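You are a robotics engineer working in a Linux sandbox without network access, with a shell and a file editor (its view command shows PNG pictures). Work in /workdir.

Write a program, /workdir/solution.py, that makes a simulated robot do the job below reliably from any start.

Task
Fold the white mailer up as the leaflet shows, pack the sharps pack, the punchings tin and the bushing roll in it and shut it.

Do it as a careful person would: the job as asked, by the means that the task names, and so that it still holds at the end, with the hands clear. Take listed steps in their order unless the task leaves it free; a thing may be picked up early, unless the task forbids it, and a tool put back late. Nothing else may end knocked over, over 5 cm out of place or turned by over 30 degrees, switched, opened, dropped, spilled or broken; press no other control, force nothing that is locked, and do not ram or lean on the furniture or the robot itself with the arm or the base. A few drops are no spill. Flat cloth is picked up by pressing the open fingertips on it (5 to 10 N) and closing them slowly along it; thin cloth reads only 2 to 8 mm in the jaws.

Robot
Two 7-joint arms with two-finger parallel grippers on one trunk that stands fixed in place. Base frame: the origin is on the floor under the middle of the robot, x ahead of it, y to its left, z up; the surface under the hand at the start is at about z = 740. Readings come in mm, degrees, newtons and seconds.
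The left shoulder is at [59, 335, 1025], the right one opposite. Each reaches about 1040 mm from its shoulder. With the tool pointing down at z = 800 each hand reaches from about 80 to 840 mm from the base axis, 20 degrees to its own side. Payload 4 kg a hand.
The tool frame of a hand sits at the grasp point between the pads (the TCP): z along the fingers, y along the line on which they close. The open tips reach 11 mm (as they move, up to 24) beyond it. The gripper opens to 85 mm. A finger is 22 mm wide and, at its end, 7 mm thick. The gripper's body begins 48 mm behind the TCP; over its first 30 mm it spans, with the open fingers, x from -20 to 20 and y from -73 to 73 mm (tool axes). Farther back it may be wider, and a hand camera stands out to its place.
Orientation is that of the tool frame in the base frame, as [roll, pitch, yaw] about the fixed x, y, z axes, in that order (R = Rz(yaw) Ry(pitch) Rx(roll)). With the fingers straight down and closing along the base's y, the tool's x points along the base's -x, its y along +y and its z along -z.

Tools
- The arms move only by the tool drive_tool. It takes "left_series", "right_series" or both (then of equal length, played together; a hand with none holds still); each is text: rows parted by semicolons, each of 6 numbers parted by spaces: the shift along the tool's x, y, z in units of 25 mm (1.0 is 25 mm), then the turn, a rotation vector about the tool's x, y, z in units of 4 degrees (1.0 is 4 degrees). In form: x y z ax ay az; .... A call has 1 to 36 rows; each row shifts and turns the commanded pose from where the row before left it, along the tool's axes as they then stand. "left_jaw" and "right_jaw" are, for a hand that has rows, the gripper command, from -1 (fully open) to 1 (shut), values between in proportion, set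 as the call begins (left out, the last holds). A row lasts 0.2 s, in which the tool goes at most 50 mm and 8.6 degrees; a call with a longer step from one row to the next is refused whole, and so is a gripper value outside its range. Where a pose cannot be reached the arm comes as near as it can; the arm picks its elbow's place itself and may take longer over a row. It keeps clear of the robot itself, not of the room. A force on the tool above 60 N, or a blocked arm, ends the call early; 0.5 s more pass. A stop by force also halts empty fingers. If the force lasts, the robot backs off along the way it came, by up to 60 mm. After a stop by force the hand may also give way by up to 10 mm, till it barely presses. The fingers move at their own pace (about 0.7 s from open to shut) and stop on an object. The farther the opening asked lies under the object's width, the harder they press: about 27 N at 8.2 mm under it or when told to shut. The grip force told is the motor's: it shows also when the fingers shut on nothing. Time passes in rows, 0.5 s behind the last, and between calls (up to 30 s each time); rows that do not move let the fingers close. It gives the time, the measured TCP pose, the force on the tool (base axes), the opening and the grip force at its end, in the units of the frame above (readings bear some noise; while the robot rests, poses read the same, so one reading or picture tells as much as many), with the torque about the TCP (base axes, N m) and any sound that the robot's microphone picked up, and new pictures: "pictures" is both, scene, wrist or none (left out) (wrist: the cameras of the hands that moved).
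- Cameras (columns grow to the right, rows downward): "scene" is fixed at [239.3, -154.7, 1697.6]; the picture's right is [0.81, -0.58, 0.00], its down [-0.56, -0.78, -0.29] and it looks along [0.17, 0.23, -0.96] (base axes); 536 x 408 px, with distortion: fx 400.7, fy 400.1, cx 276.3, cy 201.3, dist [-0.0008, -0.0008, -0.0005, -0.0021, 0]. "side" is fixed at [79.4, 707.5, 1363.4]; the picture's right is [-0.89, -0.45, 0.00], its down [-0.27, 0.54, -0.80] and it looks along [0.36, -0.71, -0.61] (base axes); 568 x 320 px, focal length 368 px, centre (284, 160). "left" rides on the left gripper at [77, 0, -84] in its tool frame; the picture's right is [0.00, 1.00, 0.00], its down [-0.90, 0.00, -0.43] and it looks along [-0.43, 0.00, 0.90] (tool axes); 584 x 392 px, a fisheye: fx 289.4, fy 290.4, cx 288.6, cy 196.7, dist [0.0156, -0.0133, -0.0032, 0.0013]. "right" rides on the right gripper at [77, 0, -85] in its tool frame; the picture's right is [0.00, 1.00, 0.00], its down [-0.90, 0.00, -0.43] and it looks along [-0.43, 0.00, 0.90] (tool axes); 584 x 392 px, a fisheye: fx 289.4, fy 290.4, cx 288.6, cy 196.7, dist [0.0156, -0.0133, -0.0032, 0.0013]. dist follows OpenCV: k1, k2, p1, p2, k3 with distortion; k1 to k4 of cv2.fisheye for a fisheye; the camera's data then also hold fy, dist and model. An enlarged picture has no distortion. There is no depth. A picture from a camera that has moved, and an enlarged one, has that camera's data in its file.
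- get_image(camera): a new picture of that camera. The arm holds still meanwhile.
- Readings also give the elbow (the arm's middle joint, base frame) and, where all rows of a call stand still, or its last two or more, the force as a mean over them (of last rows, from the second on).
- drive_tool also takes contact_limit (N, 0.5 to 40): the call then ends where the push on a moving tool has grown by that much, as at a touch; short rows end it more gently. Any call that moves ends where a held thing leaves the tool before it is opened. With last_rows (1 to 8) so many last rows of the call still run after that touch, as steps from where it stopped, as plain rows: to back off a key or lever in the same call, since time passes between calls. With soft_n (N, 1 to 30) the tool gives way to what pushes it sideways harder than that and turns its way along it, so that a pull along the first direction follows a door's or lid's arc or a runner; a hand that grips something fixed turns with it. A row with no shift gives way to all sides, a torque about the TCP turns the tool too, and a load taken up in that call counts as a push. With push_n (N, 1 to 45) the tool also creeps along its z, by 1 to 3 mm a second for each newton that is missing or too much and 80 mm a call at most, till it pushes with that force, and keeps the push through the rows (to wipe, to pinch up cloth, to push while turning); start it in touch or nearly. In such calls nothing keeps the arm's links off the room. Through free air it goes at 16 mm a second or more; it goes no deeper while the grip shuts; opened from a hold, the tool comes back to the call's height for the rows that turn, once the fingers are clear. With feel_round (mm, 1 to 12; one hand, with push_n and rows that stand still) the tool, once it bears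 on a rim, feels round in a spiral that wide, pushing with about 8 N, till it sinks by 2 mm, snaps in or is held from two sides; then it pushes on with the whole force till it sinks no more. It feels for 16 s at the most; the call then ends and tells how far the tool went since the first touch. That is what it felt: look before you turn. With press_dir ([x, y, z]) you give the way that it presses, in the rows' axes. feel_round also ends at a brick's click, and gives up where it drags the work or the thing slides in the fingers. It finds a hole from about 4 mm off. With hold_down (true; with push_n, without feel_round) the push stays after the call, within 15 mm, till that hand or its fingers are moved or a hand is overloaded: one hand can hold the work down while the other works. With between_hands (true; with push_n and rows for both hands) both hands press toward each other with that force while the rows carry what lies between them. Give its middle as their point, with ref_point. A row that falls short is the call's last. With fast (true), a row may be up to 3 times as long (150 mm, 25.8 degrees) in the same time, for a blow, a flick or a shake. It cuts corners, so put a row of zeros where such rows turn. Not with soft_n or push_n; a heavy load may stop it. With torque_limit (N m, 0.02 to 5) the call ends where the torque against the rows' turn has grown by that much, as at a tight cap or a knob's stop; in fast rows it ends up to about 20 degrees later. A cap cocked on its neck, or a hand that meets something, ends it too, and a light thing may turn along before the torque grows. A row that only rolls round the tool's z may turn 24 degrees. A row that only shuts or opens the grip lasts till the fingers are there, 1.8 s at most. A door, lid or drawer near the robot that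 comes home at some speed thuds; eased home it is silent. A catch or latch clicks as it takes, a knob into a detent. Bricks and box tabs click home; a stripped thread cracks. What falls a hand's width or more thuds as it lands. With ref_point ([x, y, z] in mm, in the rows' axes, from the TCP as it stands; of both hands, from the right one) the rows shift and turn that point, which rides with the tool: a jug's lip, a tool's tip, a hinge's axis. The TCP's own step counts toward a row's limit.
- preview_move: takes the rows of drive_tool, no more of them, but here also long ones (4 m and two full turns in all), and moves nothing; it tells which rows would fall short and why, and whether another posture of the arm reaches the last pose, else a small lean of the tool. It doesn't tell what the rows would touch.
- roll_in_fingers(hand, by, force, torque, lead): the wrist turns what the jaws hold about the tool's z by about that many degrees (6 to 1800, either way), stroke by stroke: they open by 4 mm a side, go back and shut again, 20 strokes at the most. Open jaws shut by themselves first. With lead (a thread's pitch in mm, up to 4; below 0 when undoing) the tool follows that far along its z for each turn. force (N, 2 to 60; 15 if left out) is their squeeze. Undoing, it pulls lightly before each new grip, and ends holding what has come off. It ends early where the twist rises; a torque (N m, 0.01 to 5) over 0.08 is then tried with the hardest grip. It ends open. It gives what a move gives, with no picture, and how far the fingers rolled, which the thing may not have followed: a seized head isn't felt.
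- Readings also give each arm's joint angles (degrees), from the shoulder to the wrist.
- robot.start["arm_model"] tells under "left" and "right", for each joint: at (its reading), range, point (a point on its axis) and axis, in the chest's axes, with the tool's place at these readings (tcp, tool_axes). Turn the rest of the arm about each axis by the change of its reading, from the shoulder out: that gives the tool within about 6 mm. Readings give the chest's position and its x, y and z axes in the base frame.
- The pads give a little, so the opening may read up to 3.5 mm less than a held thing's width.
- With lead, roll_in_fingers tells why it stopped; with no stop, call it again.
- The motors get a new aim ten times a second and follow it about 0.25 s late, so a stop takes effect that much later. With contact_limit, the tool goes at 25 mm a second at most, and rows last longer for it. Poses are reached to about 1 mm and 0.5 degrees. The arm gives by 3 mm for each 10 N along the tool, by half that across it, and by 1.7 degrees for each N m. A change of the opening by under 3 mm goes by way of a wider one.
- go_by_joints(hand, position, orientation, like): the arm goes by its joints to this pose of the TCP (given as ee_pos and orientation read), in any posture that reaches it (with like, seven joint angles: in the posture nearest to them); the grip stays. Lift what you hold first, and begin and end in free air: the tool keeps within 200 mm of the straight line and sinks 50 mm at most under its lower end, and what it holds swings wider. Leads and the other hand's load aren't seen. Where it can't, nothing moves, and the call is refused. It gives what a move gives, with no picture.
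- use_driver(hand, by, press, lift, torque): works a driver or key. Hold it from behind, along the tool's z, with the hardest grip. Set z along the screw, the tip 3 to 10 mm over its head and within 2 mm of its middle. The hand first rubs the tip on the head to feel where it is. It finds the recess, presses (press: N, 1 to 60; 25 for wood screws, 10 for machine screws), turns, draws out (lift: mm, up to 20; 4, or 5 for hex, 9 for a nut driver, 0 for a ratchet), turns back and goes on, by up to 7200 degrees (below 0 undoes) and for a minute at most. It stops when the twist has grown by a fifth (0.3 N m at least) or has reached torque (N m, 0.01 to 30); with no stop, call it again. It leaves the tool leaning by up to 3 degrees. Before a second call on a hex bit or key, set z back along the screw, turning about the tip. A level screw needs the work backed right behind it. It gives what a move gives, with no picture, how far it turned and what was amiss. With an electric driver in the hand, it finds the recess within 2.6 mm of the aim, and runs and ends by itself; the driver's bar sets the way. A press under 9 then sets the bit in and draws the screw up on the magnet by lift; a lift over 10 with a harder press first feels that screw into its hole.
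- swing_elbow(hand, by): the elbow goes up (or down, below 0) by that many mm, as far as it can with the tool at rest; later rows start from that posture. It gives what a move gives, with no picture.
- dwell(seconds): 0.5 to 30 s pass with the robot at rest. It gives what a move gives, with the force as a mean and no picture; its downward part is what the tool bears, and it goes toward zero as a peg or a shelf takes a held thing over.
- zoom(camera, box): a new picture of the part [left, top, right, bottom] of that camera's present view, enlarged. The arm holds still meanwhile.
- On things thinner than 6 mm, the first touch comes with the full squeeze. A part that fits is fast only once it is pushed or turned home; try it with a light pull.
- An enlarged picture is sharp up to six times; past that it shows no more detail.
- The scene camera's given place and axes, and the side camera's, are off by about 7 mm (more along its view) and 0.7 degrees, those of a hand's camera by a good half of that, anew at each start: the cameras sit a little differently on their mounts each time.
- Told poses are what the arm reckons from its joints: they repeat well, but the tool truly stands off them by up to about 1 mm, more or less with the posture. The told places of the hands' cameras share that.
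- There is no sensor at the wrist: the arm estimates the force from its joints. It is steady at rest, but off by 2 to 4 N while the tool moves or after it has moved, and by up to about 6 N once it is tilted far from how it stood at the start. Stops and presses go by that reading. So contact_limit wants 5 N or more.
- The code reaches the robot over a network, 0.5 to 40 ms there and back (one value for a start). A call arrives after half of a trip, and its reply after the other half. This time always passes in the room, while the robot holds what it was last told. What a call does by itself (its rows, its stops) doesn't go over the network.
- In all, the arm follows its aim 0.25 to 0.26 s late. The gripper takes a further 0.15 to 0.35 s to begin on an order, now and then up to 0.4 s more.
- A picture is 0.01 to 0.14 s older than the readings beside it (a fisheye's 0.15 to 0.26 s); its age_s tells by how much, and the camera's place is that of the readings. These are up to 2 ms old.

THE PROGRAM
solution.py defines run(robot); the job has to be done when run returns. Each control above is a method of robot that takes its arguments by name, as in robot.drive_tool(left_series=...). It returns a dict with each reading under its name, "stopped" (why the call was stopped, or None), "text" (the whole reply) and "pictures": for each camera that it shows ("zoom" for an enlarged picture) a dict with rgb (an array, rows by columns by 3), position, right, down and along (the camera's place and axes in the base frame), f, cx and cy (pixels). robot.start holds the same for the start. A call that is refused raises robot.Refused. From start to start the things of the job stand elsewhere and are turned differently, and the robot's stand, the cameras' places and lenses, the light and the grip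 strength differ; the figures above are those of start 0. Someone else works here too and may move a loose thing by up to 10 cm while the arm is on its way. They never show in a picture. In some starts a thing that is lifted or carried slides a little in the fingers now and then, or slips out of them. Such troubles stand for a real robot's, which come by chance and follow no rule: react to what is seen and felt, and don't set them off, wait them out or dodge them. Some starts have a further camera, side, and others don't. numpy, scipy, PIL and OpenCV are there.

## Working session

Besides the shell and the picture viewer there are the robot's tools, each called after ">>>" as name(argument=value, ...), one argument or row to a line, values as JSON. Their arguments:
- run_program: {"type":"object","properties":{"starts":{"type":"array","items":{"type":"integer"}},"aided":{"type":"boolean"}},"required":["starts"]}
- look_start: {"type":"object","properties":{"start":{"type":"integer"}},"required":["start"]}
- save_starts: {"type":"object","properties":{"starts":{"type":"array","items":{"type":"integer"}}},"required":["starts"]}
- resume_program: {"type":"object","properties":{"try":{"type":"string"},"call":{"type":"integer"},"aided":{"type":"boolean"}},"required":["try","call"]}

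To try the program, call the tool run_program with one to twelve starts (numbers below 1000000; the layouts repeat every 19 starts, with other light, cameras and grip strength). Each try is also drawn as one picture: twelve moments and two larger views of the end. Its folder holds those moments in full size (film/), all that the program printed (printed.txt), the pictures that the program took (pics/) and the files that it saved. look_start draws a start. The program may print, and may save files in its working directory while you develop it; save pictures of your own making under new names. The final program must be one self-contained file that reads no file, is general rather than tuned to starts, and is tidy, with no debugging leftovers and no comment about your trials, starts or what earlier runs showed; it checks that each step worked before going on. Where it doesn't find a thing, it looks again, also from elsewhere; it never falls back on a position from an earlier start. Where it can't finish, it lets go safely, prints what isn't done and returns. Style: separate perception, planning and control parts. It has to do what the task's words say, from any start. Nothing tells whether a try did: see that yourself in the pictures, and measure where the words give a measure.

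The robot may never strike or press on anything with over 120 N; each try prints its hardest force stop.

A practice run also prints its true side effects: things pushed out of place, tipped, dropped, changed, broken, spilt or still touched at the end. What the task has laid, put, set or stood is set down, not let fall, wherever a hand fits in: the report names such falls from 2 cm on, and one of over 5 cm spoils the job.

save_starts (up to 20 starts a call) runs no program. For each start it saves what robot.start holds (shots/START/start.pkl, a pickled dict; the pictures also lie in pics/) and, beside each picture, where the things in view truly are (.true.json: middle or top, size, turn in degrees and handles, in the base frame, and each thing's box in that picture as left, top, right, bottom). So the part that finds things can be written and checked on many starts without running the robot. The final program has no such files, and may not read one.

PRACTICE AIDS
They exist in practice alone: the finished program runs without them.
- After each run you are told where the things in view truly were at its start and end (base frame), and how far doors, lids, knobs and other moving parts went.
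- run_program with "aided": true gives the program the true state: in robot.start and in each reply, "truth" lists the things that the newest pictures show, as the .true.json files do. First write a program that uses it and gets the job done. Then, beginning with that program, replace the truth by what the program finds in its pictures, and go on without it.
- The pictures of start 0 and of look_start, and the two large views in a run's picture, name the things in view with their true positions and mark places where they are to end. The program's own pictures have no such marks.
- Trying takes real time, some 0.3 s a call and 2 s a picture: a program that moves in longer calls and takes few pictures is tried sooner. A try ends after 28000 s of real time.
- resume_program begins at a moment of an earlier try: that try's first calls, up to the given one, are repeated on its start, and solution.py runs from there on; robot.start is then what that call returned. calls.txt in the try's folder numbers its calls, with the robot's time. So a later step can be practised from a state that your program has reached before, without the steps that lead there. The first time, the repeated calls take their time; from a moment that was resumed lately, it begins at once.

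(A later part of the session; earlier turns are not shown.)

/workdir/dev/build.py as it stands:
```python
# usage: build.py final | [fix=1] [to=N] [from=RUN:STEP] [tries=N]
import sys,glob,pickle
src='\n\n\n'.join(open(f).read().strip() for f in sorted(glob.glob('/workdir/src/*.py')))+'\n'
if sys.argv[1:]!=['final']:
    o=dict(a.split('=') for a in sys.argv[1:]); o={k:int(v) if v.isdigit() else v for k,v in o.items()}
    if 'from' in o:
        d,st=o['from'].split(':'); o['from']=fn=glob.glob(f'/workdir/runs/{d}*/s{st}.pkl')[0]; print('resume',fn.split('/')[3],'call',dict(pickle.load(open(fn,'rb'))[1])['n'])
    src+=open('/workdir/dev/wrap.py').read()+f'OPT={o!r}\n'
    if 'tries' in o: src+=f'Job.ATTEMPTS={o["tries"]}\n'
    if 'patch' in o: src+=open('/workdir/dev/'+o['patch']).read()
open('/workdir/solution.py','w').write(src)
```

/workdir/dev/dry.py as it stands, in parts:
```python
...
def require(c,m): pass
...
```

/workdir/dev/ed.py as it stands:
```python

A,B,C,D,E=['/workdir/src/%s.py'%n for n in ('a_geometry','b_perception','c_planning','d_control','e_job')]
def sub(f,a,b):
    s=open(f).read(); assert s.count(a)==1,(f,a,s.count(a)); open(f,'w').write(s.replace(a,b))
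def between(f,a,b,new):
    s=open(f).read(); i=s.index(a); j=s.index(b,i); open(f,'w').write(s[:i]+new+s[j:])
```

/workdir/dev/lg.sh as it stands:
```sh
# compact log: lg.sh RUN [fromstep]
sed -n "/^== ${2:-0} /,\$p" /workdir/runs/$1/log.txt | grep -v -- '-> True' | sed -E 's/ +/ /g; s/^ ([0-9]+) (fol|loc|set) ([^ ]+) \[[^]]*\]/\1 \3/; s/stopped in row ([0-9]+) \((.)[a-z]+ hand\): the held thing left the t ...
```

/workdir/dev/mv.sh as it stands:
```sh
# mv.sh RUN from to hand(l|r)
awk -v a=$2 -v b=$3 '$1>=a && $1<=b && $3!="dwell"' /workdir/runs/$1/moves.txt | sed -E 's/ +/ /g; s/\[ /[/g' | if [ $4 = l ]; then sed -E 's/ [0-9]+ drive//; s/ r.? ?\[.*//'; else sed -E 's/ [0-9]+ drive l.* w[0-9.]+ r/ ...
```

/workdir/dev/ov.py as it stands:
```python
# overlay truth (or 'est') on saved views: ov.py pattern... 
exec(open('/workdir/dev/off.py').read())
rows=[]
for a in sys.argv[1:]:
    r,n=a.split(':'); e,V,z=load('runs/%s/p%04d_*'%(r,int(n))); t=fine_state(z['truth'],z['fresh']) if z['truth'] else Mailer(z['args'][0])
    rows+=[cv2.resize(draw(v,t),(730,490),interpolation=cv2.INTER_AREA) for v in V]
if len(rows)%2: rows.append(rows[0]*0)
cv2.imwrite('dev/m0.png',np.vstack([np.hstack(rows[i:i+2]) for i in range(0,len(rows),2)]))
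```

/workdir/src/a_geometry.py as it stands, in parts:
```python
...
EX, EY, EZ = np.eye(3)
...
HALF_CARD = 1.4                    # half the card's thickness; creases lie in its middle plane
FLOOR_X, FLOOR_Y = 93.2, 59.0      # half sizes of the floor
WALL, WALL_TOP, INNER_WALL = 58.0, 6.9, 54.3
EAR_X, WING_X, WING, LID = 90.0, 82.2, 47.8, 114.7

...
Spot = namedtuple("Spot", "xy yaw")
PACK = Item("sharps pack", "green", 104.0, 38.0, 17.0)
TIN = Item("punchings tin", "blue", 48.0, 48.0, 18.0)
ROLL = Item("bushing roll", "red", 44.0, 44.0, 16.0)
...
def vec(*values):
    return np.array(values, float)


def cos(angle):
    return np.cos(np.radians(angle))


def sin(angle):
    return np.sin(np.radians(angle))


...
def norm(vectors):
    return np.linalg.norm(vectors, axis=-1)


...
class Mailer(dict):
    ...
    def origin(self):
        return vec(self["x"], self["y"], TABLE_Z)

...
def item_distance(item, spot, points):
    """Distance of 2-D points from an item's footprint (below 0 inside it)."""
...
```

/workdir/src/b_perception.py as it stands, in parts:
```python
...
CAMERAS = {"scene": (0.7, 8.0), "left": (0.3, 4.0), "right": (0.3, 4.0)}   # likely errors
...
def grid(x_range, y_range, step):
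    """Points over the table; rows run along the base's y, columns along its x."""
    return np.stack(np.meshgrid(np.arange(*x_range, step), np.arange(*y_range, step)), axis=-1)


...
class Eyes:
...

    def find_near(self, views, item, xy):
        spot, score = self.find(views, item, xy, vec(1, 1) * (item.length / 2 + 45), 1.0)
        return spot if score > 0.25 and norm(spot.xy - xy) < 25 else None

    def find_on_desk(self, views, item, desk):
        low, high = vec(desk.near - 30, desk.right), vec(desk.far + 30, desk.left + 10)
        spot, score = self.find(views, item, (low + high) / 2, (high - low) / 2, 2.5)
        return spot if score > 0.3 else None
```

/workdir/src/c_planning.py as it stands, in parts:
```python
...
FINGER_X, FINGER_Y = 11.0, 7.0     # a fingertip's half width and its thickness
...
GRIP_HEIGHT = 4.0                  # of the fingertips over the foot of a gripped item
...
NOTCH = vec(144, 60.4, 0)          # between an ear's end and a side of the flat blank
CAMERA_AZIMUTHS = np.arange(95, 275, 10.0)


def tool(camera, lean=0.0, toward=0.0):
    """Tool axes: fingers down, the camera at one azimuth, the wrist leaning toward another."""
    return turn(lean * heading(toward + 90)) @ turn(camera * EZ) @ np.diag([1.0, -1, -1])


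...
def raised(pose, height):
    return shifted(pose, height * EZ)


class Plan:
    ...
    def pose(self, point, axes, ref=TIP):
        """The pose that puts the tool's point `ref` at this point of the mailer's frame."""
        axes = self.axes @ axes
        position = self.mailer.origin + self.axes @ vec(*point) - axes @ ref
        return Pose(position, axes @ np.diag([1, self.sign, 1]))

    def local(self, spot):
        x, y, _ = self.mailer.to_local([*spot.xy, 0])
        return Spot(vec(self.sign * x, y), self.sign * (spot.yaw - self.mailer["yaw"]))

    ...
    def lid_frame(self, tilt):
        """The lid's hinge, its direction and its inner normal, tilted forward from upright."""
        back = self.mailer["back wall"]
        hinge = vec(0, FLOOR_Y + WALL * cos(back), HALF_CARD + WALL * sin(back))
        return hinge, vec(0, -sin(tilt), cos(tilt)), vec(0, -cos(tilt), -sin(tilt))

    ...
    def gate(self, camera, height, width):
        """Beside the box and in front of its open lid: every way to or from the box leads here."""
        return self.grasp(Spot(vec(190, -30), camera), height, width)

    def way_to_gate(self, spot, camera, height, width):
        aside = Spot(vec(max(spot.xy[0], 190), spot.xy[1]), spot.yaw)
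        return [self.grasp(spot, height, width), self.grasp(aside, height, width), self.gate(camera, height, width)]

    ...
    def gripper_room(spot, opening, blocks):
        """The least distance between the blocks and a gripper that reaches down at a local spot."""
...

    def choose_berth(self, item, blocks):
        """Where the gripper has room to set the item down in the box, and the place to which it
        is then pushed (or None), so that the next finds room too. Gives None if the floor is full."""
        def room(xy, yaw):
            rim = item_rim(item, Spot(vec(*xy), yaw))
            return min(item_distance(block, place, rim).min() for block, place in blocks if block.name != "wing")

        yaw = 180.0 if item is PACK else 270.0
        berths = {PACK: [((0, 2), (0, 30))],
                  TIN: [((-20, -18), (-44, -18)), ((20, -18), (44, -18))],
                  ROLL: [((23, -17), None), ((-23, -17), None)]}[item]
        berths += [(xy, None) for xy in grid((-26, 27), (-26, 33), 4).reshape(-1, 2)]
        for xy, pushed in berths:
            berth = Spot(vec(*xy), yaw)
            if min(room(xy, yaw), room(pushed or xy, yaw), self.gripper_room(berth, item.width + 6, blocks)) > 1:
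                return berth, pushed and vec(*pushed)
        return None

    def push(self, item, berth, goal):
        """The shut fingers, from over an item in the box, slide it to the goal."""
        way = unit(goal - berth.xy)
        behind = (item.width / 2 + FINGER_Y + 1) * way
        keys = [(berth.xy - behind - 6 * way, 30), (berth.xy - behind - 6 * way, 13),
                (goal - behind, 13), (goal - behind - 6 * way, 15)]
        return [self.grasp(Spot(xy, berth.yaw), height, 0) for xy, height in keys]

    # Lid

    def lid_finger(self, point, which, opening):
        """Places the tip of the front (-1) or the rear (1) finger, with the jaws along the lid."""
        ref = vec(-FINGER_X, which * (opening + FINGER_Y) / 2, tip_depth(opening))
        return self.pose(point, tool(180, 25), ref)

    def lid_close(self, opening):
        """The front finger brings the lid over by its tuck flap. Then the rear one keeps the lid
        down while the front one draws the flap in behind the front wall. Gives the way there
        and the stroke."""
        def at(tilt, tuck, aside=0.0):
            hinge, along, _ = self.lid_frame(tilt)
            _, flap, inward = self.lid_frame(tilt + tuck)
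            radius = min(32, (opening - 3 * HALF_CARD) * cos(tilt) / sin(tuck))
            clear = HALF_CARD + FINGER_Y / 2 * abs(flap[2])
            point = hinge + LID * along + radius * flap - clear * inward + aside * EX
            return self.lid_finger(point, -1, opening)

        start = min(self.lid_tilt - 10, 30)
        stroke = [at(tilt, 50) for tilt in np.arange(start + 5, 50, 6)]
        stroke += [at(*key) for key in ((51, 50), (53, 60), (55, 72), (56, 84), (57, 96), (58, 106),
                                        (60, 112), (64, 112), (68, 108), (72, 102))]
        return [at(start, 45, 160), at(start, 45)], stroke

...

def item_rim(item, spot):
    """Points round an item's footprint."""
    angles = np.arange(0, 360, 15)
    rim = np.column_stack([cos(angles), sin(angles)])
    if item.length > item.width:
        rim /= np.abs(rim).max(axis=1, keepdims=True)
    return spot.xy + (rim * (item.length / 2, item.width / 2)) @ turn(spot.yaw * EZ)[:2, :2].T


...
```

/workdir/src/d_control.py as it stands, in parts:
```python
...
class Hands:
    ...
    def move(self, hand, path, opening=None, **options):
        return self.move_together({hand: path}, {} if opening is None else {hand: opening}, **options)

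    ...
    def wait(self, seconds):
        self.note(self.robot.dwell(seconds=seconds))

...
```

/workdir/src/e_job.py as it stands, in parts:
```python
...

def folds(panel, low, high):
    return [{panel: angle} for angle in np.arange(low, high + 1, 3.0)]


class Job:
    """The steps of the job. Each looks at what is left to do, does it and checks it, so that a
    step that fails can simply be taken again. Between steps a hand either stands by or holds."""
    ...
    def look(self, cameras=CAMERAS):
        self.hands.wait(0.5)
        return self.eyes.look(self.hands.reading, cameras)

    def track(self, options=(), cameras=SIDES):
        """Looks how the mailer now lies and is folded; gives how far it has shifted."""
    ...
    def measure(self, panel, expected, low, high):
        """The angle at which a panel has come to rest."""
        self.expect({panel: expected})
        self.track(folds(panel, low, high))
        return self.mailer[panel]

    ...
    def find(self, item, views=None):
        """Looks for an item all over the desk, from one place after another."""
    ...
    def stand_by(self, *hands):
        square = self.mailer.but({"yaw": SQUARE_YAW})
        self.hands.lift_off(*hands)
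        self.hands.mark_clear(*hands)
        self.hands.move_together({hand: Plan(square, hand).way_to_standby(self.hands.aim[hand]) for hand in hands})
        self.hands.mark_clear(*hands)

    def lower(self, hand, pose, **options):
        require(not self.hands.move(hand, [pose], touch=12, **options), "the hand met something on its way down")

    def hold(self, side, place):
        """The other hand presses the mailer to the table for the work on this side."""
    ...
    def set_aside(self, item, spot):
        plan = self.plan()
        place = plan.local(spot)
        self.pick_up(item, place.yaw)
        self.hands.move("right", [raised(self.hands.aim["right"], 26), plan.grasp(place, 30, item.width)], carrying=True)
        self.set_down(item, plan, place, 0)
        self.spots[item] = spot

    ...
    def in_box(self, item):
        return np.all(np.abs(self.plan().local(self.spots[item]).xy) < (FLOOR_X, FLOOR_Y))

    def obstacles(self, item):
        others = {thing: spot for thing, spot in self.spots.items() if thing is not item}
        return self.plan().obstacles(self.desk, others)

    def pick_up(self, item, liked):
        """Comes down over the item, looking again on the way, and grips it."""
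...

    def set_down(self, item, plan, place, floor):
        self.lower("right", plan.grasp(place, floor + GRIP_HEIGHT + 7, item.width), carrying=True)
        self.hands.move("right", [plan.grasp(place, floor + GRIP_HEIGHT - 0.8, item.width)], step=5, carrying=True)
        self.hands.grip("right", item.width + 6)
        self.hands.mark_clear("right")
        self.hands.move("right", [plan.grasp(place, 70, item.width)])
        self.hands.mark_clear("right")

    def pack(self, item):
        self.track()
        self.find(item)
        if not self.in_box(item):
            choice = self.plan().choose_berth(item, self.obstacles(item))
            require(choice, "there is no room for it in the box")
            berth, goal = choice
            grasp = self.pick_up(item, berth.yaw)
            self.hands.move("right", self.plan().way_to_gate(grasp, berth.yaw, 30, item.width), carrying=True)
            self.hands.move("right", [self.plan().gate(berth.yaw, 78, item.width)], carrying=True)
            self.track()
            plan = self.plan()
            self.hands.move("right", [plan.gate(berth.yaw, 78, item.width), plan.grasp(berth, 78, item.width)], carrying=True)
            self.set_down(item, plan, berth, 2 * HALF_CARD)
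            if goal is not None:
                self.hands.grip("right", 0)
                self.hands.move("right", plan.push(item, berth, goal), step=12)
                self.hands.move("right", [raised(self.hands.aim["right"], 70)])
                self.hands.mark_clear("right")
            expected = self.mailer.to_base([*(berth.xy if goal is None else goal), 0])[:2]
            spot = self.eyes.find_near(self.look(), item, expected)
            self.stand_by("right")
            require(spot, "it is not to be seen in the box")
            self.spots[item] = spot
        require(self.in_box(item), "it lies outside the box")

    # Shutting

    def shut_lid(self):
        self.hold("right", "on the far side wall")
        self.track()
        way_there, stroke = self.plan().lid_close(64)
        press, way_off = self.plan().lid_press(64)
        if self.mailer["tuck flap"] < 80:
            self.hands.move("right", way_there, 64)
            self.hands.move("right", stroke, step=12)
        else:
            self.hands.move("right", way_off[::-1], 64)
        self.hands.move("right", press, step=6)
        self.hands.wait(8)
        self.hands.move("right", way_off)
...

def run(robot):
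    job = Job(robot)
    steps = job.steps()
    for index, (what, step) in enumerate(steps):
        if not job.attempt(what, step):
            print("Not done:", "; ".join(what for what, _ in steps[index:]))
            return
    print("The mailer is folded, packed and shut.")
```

```bash
cd /workdir && python dev/build.py final && cp solution.py dev/final_v1.py; sh dev/lg.sh 044_start12 13 | head -16; sh dev/mv.sh 044_start12 362 385 r; sh dev/lg.sh 044_start6 16; n=$(grep -B1 '== 16' runs/044_start6/log.txt | head -1 | awk '{print $4}'); awk -v a=$n '$1>a+4 && $1<a+19 && $3!="dwell"' runs/044_start6/moves.txt | sed -E 's/ +/ /g; s/\[ /[/g; s/ [0-9]+ drive//'
```

```text
== 13 pack the sharps pack
346 0.53/229 e [0. 0. 0.1] Rt=88(93) Ri=91(87)
 350 find_on_desk sharps pack None score 0.14 e [478.0, -191.0, 748.0] 0
 355 find_on_desk sharps pack (([477.5, -190. ]), 115) score 0.61 e [-0.5 1. ] 0
 358 find_near sharps pack (([478.5, -190. ]), 114) score 0.84 e [0.5 1. ] 0
 361 find_near sharps pack (([478.5, -190. ]), 116) score 0.82 e [0.5 1. ] 0
368 0.50/177 e [-0.7 1.2 0.3] B=89 lid=-30 Rt=88(93) Ri=91(87)
 380 find_near sharps pack (([411.3, 97.9]), 88) score 0.79 e [1.3 -0.1] 0
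== 14 pack the punchings tin
384 0.19/85 e [-24.9 1.4 0.1] B=94 lid=-18 Rt=88(93) Ri=91(87)
388 0.59/599 e [0.7 -0.1 -0.5] B=89 lid=-30 Rt=88(93) Ri=91(87)
388 0.69/670 e [0.8 -0.1 -0.4] Rt=88(93) Ri=91(87)
 392 find_on_desk punchings tin (([272.5, -172.5]), 0) score 0.59 e [-0.5 2.5] 0
PRINT Could not pack the punchings tin: there is no room for it in the box
397 0.59/255 e [-0.5 -0.1 -0.3] Rt=88(93) Ri=91(87)
 401 find_on_desk punchings tin (([275. , -172.5]), 0) score 0.60 e [2. 2.5] 0
362 r* [289.8 102.9 2.1] F[-0.2 1. -0.7] w62.4
363 r* [289.5 102.9 2.5] F[0.1 0.6 -1.3] w38.1
364 r* [190.7 -29.4 28.6] F[0.9 1.2 -0.9] w38.1
365 r* [191. -30.3 76.4] F[-0.7 -0.4 -1.5] w38.1
369 r* [1.1 2.6 76.9] F[-1.2 -0.8 -1.3] w38.1
370 r* [1.2 2.8 11.8] F[-0. 1.8 0.2] w38.1
371 r* [0.9 3.1 6.1] F[0.8 1.3 2.7] w38.1
372 r* [0.6 3.2 4.8] F[-0.1 1.1 0.5] w44.0
373 r* [1.1 3. 68.8] F[-0.1 0.1 -1.8] w44.0
374 r* [0.8 2.6 69. ] F[-1.1 -0.2 -1.6] w0.0
375 r* [1. -2.4 15.7] F[-1.9 -0.5 -0.1] w0.0
376 r* [2.1 -2.8 85.3] F[1.2 0.8 -0.5] w0.0
381 r* [191.9 -27.1 110.3] F[-1.8 -0.5 -2.7] w0.0
== 16 shut the lid
443 0.70/335 e [0.1 -0.1 -1.2]
452 0.74/296 e [-1.1 -0.5 -0.2]
 458 !! held r4
 462 !! held l3
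467 0.70/354 e [-1.5 0.3 0.5] F=98 lid=23
PRINT Could not shut the lid: it did not stay down
475 0.62/359 e [-0.3 -0. -0.5] tuck=52(44)
483 0.68/285 e [-1.3 0.2 0.5] F=99(88) lid=25(30)
 486 !! held r5
 492 !! held l3
497 0.68/352 e [-0.4 -0.7 -0.3] F=91 B=92 lid=51
PRINT Could not shut the lid: it did not stay down
505 0.64/338 e [-0. -0.5 -0.5] tuck=52(41)
514 0.64/248 e [-1.4 -0.2 0.6] tuck=52(41)
 521 !! held l3
526 0.65/333 e [-0.5 -0.5 -0.4]
PRINT Could not shut the lid: it did not stay down
534 0.64/340 e [-0.2 -0.3 -0.6] tuck=52(41)
543 0.66/255 e [-1.6 -0. 0.5] tuck=52(41)
 550 !! held l3
555 0.67/354 e [-0.5 -0. -0.4] B=87
PRINT Could not shut the lid: it did not stay down
 -> False n 559 t855 cpu6
444 l* [-96.8 -0.6 119.9] F[0.5 -0.7 1.4] w70.0 r [191.7 -27.6 111.5] F[-0.3 -1.9 -0.7] w50.4
445 l* [-96.9 -0.5 55.7] F[2.3 0.6 1.9] w70.0 r [191.7 -27.5 111.5] F[0.3 -2.4 -0.8] w50.4
446 l* [-95.4 1. 49.9] F[0.7 -2.4 23.4] w73.5 r [191.8 -27.8 111.7] F[0.2 -2.3 -0.6] w50.4
447 l* [-95. 0.6 49.8] F[-0.4 -2.5 29.3] w73.1 r [192.6 -27.5 111.8] F[-0.5 -1.7 -0.7] w50.4
448 l* [-95. 0.1 49.6] F[-2. -2.1 30.2] w73.8 r [192.6 -27.5 111.8] F[-0.5 -1.9 -0.5] w50.4
449 l* [-94.6 -0.8 49.6] F[-2.9 -0.8 31.4] w74.5 r [192.6 -27.5 111.8] F[-0.3 -2.1 -1.3] w50.4
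453 l [-94.9 2.2 49.6] F[-3. -0.6 30.4] w73.8 r* [-12.5 172.2 181.9] F[1.4 -0.9 -0.1] w64.4
454 l [-95. 2.3 49.5] F[-3.1 0.2 26. ] w73.5 r* [-14.3 -13.9 110.1] F[7.1 -10.1 31.1] w76.3
455 l [-95. 2.4 49.6] F[-3.1 0.2 27.2] w73.5 r* [-15.4 -12.8 96.7] F[2.7 -5.8 29.4] w83.3
456 l [-94.9 2.3 49.4] F[-2.7 -0.2 26.4] w73.5 r* [-16.4 -29.1 86.6] F[5.6 4.2 34.1] w87.8
```

```bash
cd /workdir && awk '(($1>=484 && $1<=490) || ($1>=515 && $1<=519)) && $3!="dwell"' runs/044_start6/moves.txt | sed -E 's/ +/ /g; s/\[ /[/g; s/ [0-9]+ drive//'; for s in 0 2 5 15; do tail -12 runs/044_start$s/moves.txt | grep -B2 dwell | head -2 | sed -E 's/ +/ /g; s/\[ /[/g; s/ [0-9]+ drive//'; done; grep -h "tuck" runs/044_start*/log.txt | grep fol | sed -E 's/ +/ /g' | cut -c1-150 | head -24; python dev/ov.py 044_start6:467 044_start6:555
```

```text
484 l [-94.7 2.5 49.7] F[-2.1 -1.7 27.9] w74.5 r* [-12.2 39.4 189. ] F[0.6 -1. -0.1] w64.4
485 l [-94.6 2.5 49.6] F[-2.3 -1.5 27.1] w74.5 r* [-12.8 -20. 81.4] F[-0.4 -0.9 8.8] w66.5
486 l [-95.1 2.7 51.7] F[-0. -1.4 4.9] w70.0 r* [-11.6 -40.5 76.8] F[-0.6 -2.2 1.4] w64.4
487 l* [-94.3 2.8 48.9] F[-4.3 -3.5 35.6] w75.9 r* [-12.5 -43.1 69. ] F[1.6 0.3 2. ] w64.8
488 l [-94.2 2.6 48.7] F[-4. -3.3 34.2] w76.6 r* [-13.3 -40.8 61.4] F[0.4 0.6 7.4] w66.1
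490 l [-94. 2.8 48.6] F[-3.3 -3. 34.6] w76.3 r* [118.1 -41.6 188.5] F[-0.4 0.1 -1.6] w64.4
515 l [-94.2 1.9 49.7] F[-4.6 -1.8 29.6] w73.8 r* [-12.6 3.7 168.2] F[1. -0.9 -1.5] w64.4
516 l [-94. 1.9 49.7] F[-5. -1.6 29.2] w73.8 r* [-12.8 -25.2 76.1] F[-0.1 -3.7 1. ] w65.1
517 l [-94. 1.9 49.7] F[-4.9 -1.7 29.2] w73.8 r* [-12.8 -42.3 62.1] F[0.9 0.7 8.6] w66.1
519 l [-93.8 2. 49.6] F[-5.2 -1.2 30.2] w73.8 r* [117.9 -45.1 189.8] F[-0.5 -1.5 -1.3] w64.4
467 l* [-94.6 -2.7 47.4] F[-3.7 -1.7 26.7] w77.1 r* [-12.7 -41.2 77.9] F[0.4 1.1 1.8] w64.4
468 l [-94.5 -2.7 47.2] F[-3.5 -0.9 25.9] w77.5 r* [-13.3 -43.8 58.6] F[0.7 -0.6 1.1] w64.0
488 l* [-93.5 -1. 49.6] F[-0.8 -3.5 37.4] w73.3 r* [-13.5 -29.1 80. ] F[0. 3.3 1.5] w63.9
489 l [-93.6 -1. 49.6] F[0.4 -3.3 35.1] w73.3 r* [-12.9 -43.3 59. ] F[-0.7 0.9 1.7] w63.6
465 l* [-94.2 -2.2 48.8] F[-3.3 -2.5 28.5] w77.6 r* [-12.3 -38.3 76.9] F[1.3 2.2 4.3] w64.4
466 l [-94.9 -1.8 49.5] F[-4.2 -3.4 32. ] w73.6 r* [-12.1 -43.8 58.2] F[2.8 -1.1 4. ] w64.1
467 l* [-94.2 -1.2 46.7] F[-3.5 -2.5 32.6] w78.4 r* [-12.8 -36.5 77.4] F[1.2 5.6 2. ] w64.7
468 l [-94.1 -1.2 46.5] F[-3. -1.3 32.3] w78.7 r* [-13.3 -44.4 58.9] F[2.1 -0.2 2.8] w64.1
== 12 fold the tuck flap
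 343 fol 0.53/238 [400.3 176.3 -89.3] e [ 0.3 -0.7 0.7] tuck=50
 477 fol 0.65/348 [400.5 177.1 -89.5] e [0.5 0.1 0.5] B=91 lid=88 tuck=88
== 12 fold the tuck flap
 343 fol 0.54/236 [380. 100. -90.9] e [0. 0. 0.1] tuck=49 Rt=88(93) Ri=91(87)
== 12 fold the tuck flap
 349 fol 0.51/229 [409.5 105.9 -88.4] e [ 0.5 -0.1 0.6] tuck=49
 423 fol 0.54/243 [410.5 106.3 -88.2] e [ 0.5 -0.7 0.8] tuck=45
 454 fol 0.75/379 [410.6 107.4 -88.3] e [0.6 1.4 0.7] tuck=42(48)
 477 fol 0.66/328 [410.7 105.9 -88.4] e [0.7 0.9 0.6] F=93 lid=91 tuck=88
== 12 fold the tuck flap
 349 fol 0.72/305 [409.4 155.2 -89.2] e [-0.6 0.2 -0.2] tuck=50 Rt=88(93) Ri=91(87)
 475 fol 0.74/353 [409.5 155.9 -89.3] e [-0.5 0.9 -0.3] tuck=45(48) Rt=88(93)
 498 fol 0.71/378 [410. 154.3 -89.5] e [-0. 0.3 -0.5] B=89 lid=90 tuck=88 Rt=88(93) Ri=91(87)
== 12 fold the tuck flap
 348 fol 0.52/235 [424.4 102.9 -87.1] e [ 0.4 -1.1 0.9] lid=-26 tuck=49
 384 fol 0.56/251 [425.2 102.9 -87.2] e [ 0.2 -1.1 0.8] tuck=44
 453 fol 0.76/362 [425.2 104. -87.2] e [0.2 0. 0.8] tuck=44(48)
 475 fol 0.67/336 [426.5 103.6 -86.7] e [0.5 0.6 0.3] lid=92 tuck=88
== 12 fold the tuck flap
 333 fol 0.65/292 [422.8 58. -91. ] e [-0.2 -0. -1. ] tuck=48
 475 fol 0.62/359 [411.7 50. -94.5] e [-0.3 -0. -0.5] tuck=52(44)
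 505 fol 0.64/338 [412. 49.5 -94.5] e [-0. -0.5 -0.5] tuck=52(41)
 514 fol 0.64/248 [410.6 49.8 -93.4] e [-1.4 -0.2 0.6] tuck=52(41)
```

View /workdir/dev/m0.png

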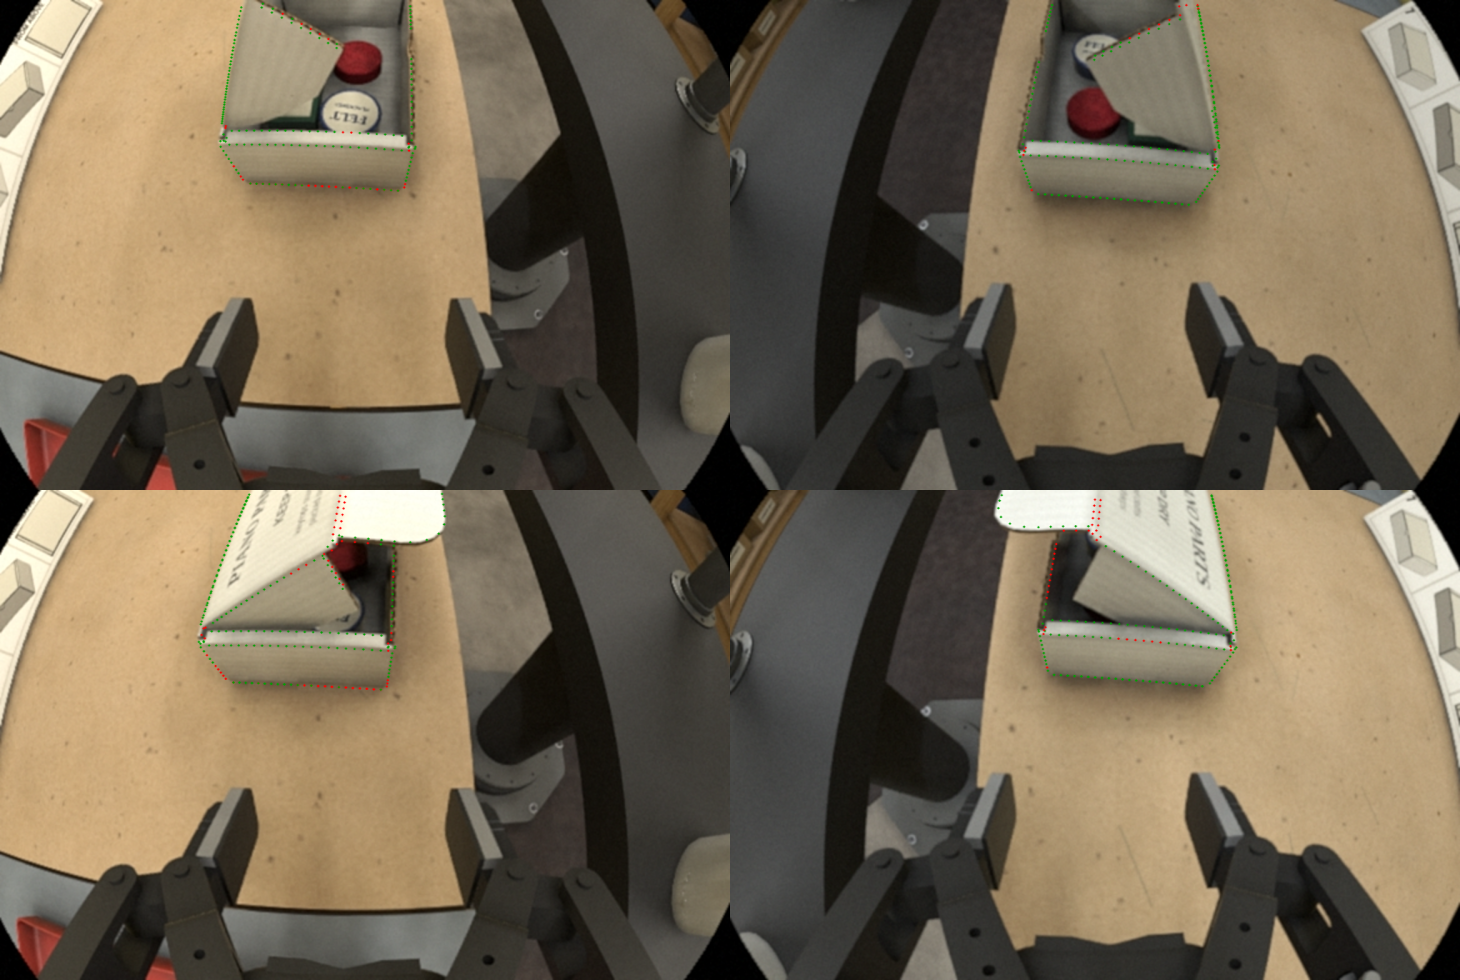

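```bash
cd /workdir && python - <<'EOF'
exec(open('dev/ed.py').read())
between(C,'    def choose_berth(','    # Lid\n','''    def choose_berth(self, item, blocks):
        """The local spot nearest to the item's own at which the gripper can set it down, or None."""
        liked = BERTHS[item]
        for xy in sorted(grid((-26, 27), (-26, 33), 2).reshape(-1, 2), key=lambda xy: norm(xy - liked.xy)):
            berth = Spot(xy, liked.yaw)
            rooms = [item_distance(block, place, item_rim(item, berth)).min() for block, place in blocks]
            if min(*rooms, self.gripper_room(berth, item.width + 6, blocks)) > 1:
                return berth
        return None

    def shortfall(self, item, spot):
        """How far an item in the box has yet to slide, so that the next finds room."""
        way, goal = PUSHES.get(item, (vec(0, 0), 0))
        return goal - way @ self.local(spot).xy

    def push(self, item, spot):
        """The shut fingers, leaning away from the other hand, slide an item in the box aside.
        Gives the way there, the pose behind the item and the stroke with the way off."""
        way, place = PUSHES[item][0], self.local(spot)
        behind = np.max((place.xy - item_rim(item, place)) @ way) + np.abs(way) @ (FINGER_Y, FINGER_X)

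        def at(travel, height):
            return self.pose((*(place.xy + (travel - behind) * way), height), tool(270, 12))

        travel = self.shortfall(item, spot)
        return [self.gate(270, 90, 0), at(-5, 90)], at(-5, 13), [at(travel, 13), at(travel - 6, 15), at(travel - 6, 90)]

''')
sub(C,'CAMERA_AZIMUTHS = np.arange(95, 275, 10.0)\n','''CAMERA_AZIMUTHS = np.arange(95, 275, 10.0)

# The open gripper fits only into the middle of the box: each item is set down there, and those
# that would be in the next one's way are then pushed in a direction, up to a distance.
BERTHS = {PACK: Spot(vec(0, 2), 180.0), TIN: Spot(vec(-20, -18), 270.0), ROLL: Spot(vec(22, -16), 270.0)}
PUSHES = {PACK: (vec(0, 1), 32.0), TIN: (vec(-1, 0), 46.0)}
''')
between(C,'    def lid_close(','def item_rim(','''    def on_tuck_flap(self, tilt, tuck, radius):
        """Where the middle of a fingertip is that bears on the flap this far from its crease."""
        hinge, along, _ = self.lid_frame(tilt)
        _, flap, inward = self.lid_frame(tilt + tuck)
        return hinge + LID * along + radius * flap - (HALF_CARD + FINGER_Y / 2 * abs(flap[2])) * inward

    def lid_open(self):
        """The shut fingers push a half-shut lid back by the edge of its flap."""
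        tilts = [*np.linspace(self.lid_tilt, -50, 12), -30, -10, 10]
        arc = [self.on_tuck_flap(tilt, self.mailer["tuck flap"], TUCK) - 20 * EZ for tilt in tilts]
        points = [arc[0] + (160, -30, 0), arc[0] - 30 * EY, *arc, arc[-1] + (160, -30, 0)]
        return [self.lid_finger(point, 1, 0) for point in points]

    def lid_close(self, opening):
        """The front finger brings the lid over by its tuck flap and, as the lid's spring resists,
        draws the flap in behind the front wall. Gives the way there and the stroke."""
        def at(tilt, tuck, aside=0.0):
            both_bear = (opening - 3 * HALF_CARD) * cos(tilt) / sin(tuck)
            return self.lid_finger(self.on_tuck_flap(tilt, tuck, min(28, both_bear)) + aside * EX, -1, opening)

        start = self.lid_tilt - 10
        keys = [*np.linspace((start, 50), (50, 68), 12), (53, 78), (55, 88), (57, 98), (58, 106),
                (60, 112), (64, 112), (68, 108), (72, 102)]
        return [at(start, 50, 160), at(start, 50)], [at(*key) for key in keys]

    def lid_press(self, opening):
        """The rear finger presses the tucked lid level, the front one clear of the box.
        Gives the stroke and the way off."""
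        def at(aside, height):
            return self.lid_finger((aside, opening - FLOOR_Y - 11, height), 1, opening)

        return [at(0, 76), at(0, WALL)], [at(0, 190), at(130, 190)]


''')
sub(A,'EAR_X, WING_X, WING, LID = 90.0, 82.2, 47.8, 114.7','EAR_X, WING_X, WING, LID, TUCK = 90.0, 82.2, 47.8, 114.7, 51.1')
between(E,'    def pack(self, item):','def run(','''    def pack(self, item):
        self.track()
        self.find(item)
        if not self.in_box(item):
            self.put_in(item)
        if self.plan().shortfall(item, self.spots[item]) > 6:
            self.push_aside(item)

    def put_in(self, item):
        berth = self.plan().choose_berth(item, self.obstacles(item))
        require(berth, "there is no room for it in the box")
        grasp = self.pick_up(item, berth.yaw)
        self.carry(self.plan().way_to_gate(grasp, berth.yaw, 30, item.width))
        self.carry([self.plan().gate(berth.yaw, 74, item.width)])
        self.track()
        plan = self.plan()
        self.carry([plan.gate(berth.yaw, 74, item.width), plan.grasp(berth, 74, item.width)])
        self.set_down(item, plan, berth, 2 * HALF_CARD)
        self.check_packed(item)

    def push_aside(self, item):
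        self.hold("right", "on the far side wall")
        self.check_packed(item)
        way_there, behind, stroke = self.plan().push(item, self.spots[item])
        self.hands.move("right", way_there, 0)
        self.lower("right", behind)
        self.hands.move("right", stroke, step=12)
        self.stand_by("right")
        self.stand_by("left")
        self.check_packed(item)
        require(self.plan().shortfall(item, self.spots[item]) < 6, "it did not slide aside")

    def check_packed(self, item):
        self.stand_by("right")
        self.track()
        spot = self.eyes.find_near(self.look(), item, self.mailer.origin[:2], 90)
        require(spot, "it is not to be seen in the box")
        self.spots[item] = spot
        require(self.in_box(item), "it lies outside the box")

    # Shutting

    def shut_lid(self):
        self.hold("right", "on the far side wall")
        self.track()
        if self.mailer["tuck flap"] < 80:
            self.tuck_lid()
        else:
            self.hands.move("right", self.plan().lid_press(58)[1][::-1], 58)
        press, way_off = self.plan().lid_press(58)
        self.hands.move("right", press, step=6)
        self.hands.wait(8)
        self.hands.move("right", way_off)
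        self.stand_by("right")
        self.stand_by("left")
        self.mailer.update({"back wall": 89, "lid": 91, "tuck flap": 88})
        self.loose = {"back wall", "lid"}
        self.track(LID_STATES)
        require(self.plan().lid_tilt > 86, "it did not stay down")

    def tuck_lid(self):
        if self.failures:
            self.track(LID_STATES, CAMERAS)
        if self.plan().lid_tilt > -10:
            self.hands.move("right", self.plan().lid_open(), 0, step=20)
            self.stand_by("right")
            self.measure("lid", -20, -40, 50)
        way_there, stroke = self.plan().lid_close(58)
        self.hands.move("right", way_there, 58)
        require(not self.hands.move("right", stroke, touch=18), "it jammed")


''')
sub(E,'''def folds(panel, low, high):
    return [{panel: angle} for angle in np.arange(low, high + 1, 3.0)]
''','''def folds(panel, low, high):
    return [{panel: angle} for angle in np.arange(low, high + 1, 3.0)]


LID_STATES = [{"lid": lid, "tuck flap": 88 if lid > 64 else 48} for lid in range(-40, 100, 2)]
''')
sub(E,'''    def set_down(self''','''    def carry(self, path, **options):
        self.hands.move("right", path, carrying=True, **options)

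    def set_down(self''')
sub(E,'self.hands.move("right", [plan.grasp(place, floor + GRIP_HEIGHT - 0.8, item.width)], step=5, carrying=True)','self.carry([plan.grasp(place, floor + GRIP_HEIGHT - 0.8, item.width)], step=5)')
sub(E,'self.hands.move("right", [raised(self.hands.aim["right"], 26), plan.grasp(place, 30, item.width)], carrying=True)','self.carry([raised(self.hands.aim["right"], 26), plan.grasp(place, 30, item.width)])')
between(B,'    def find_near(','    def find_on_desk','''    def find_near(self, views, item, xy, within=25.0):
        spot, score = self.find(views, item, xy, vec(1, 1) * (item.length / 2 + within + 20), 1.0)
        return spot if score > 0.25 and norm(spot.xy - xy) < within else None

''')
EOF
cat dev/dry.py
```

```text
exec(open('/workdir/dev/off.py').read())
def require(c,m): pass
for s in map(int,sys.argv[1:]):
    st=pickle.load(open(f'shots/{s}/start.pkl','rb'))
    class R:
        start=st; Refused=KeyboardInterrupt; z=dict(st); t=0; far=0; near=999; n=0
        def get_image(s,camera): R.n+=1; return st
        def dwell(s,seconds): R.t+=seconds; return dict(s.z)
        def go_by_joints(s,hand,position,orientation,like): s.z[hand+'_ee_pos']=position; s.z[hand+'_orientation']=orientation; return dict(s.z)
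        def drive_tool(s,**k):
            for h,sg in SIDES.items():
                if h+'_series' not in k: continue
                p=vec(*s.z[h+'_ee_pos']); A=Rotation.from_euler('xyz',s.z[h+'_orientation'],degrees=True).as_matrix()
                rows=[np.array(r.split(),float) for r in k[h+'_series'].split(';')]; assert len(rows)<=36
                for r in rows:
                    assert norm(r[:3])<=2 and norm(r[3:])<=2.15; p=p+A@r[:3]*25; A=A@turn(r[3:]*4)
                    d=norm(p-310*A[:,2]-vec(59,-335*sg,1025)); R.far=max(R.far,d); R.near=min(R.near,d)
                s.z[h+'_ee_pos']=p; s.z[h+'_orientation']=Rotation.from_matrix(A).as_euler('xyz',degrees=True)
                if h+'_jaw' in k: s.z[h+'_width']=(1-k[h+'_jaw'])*42.5
            R.t+=0.5+0.2*len(rows); return dict(s.z)
    def press(s,h,push): s.pressing[h]=s.aim[h]
    Hands.press=press; j=Job(R())
    for i,(w,f) in enumerate(j.steps()):
        R.far=0;R.near=999; f(); "pack" in w and print({i.name:j.plan().local(p) for i,p in j.spots.items()})
        if R.far>700 or R.near<300: print(s,w,round(R.near),round(R.far))
        j.eyes.follow=lambda v,m,l,o=():Fit(m,1,99); j.eyes.settle=j.eyes.locate=lambda v,m,*a,**k:Fit(m,1,99); j.eyes.find_near=lambda v,i,xy:Spot(xy,j.spots[i].yaw if norm(xy-j.spots[i].xy)<9 else 90); j.eyes.find_on_desk=lambda v,i,d:j.spots[i]
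    print(s,'t',R.t,'pics',R.n)
```

```bash
cd /workdir; ls; ls dev src; wc -l src/*
```

```text
dev
pics
runs
shots
solution.py
src
start0
dev:
ba.py
blank.png
build.py
cmd_back.pkl
cmd_earsL.pkl
cmd_earsR.pkl
cmd_front.pkl
cmd_home.pkl
cmd_liftL.pkl
cmd_rollL.pkl
cmd_wing.pkl
col.py
dry.py
e1.py
ed.py
final_v1.py
fine.py
geo.py
last.sh
leaf.png
lg.sh
lib0.py
m0.png
m1.png
mock.py
mont.py
mv.sh
off.py
ortho.py
ov.py
p_all.py
p_lock.py
p_shut.py
real.py
sim.py
snap_back.pkl
snap_earsL.pkl
snap_earsR.pkl
snap_front.pkl
snap_home.pkl
snap_liftL.pkl
snap_rollL.pkl
snap_wing.pkl
st.py
sum.sh
t1.py
t2.py
t3.py
t4.py
t5.py
t6.py
t7.py
t8.py
v.png
wrap.py

src:
a_geometry.py
b_perception.py
c_planning.py
d_control.py
e_job.py
  210 src/a_geometry.py
  374 src/b_perception.py
  477 src/c_planning.py
  151 src/d_control.py
  481 src/e_job.py
 1693 total
```

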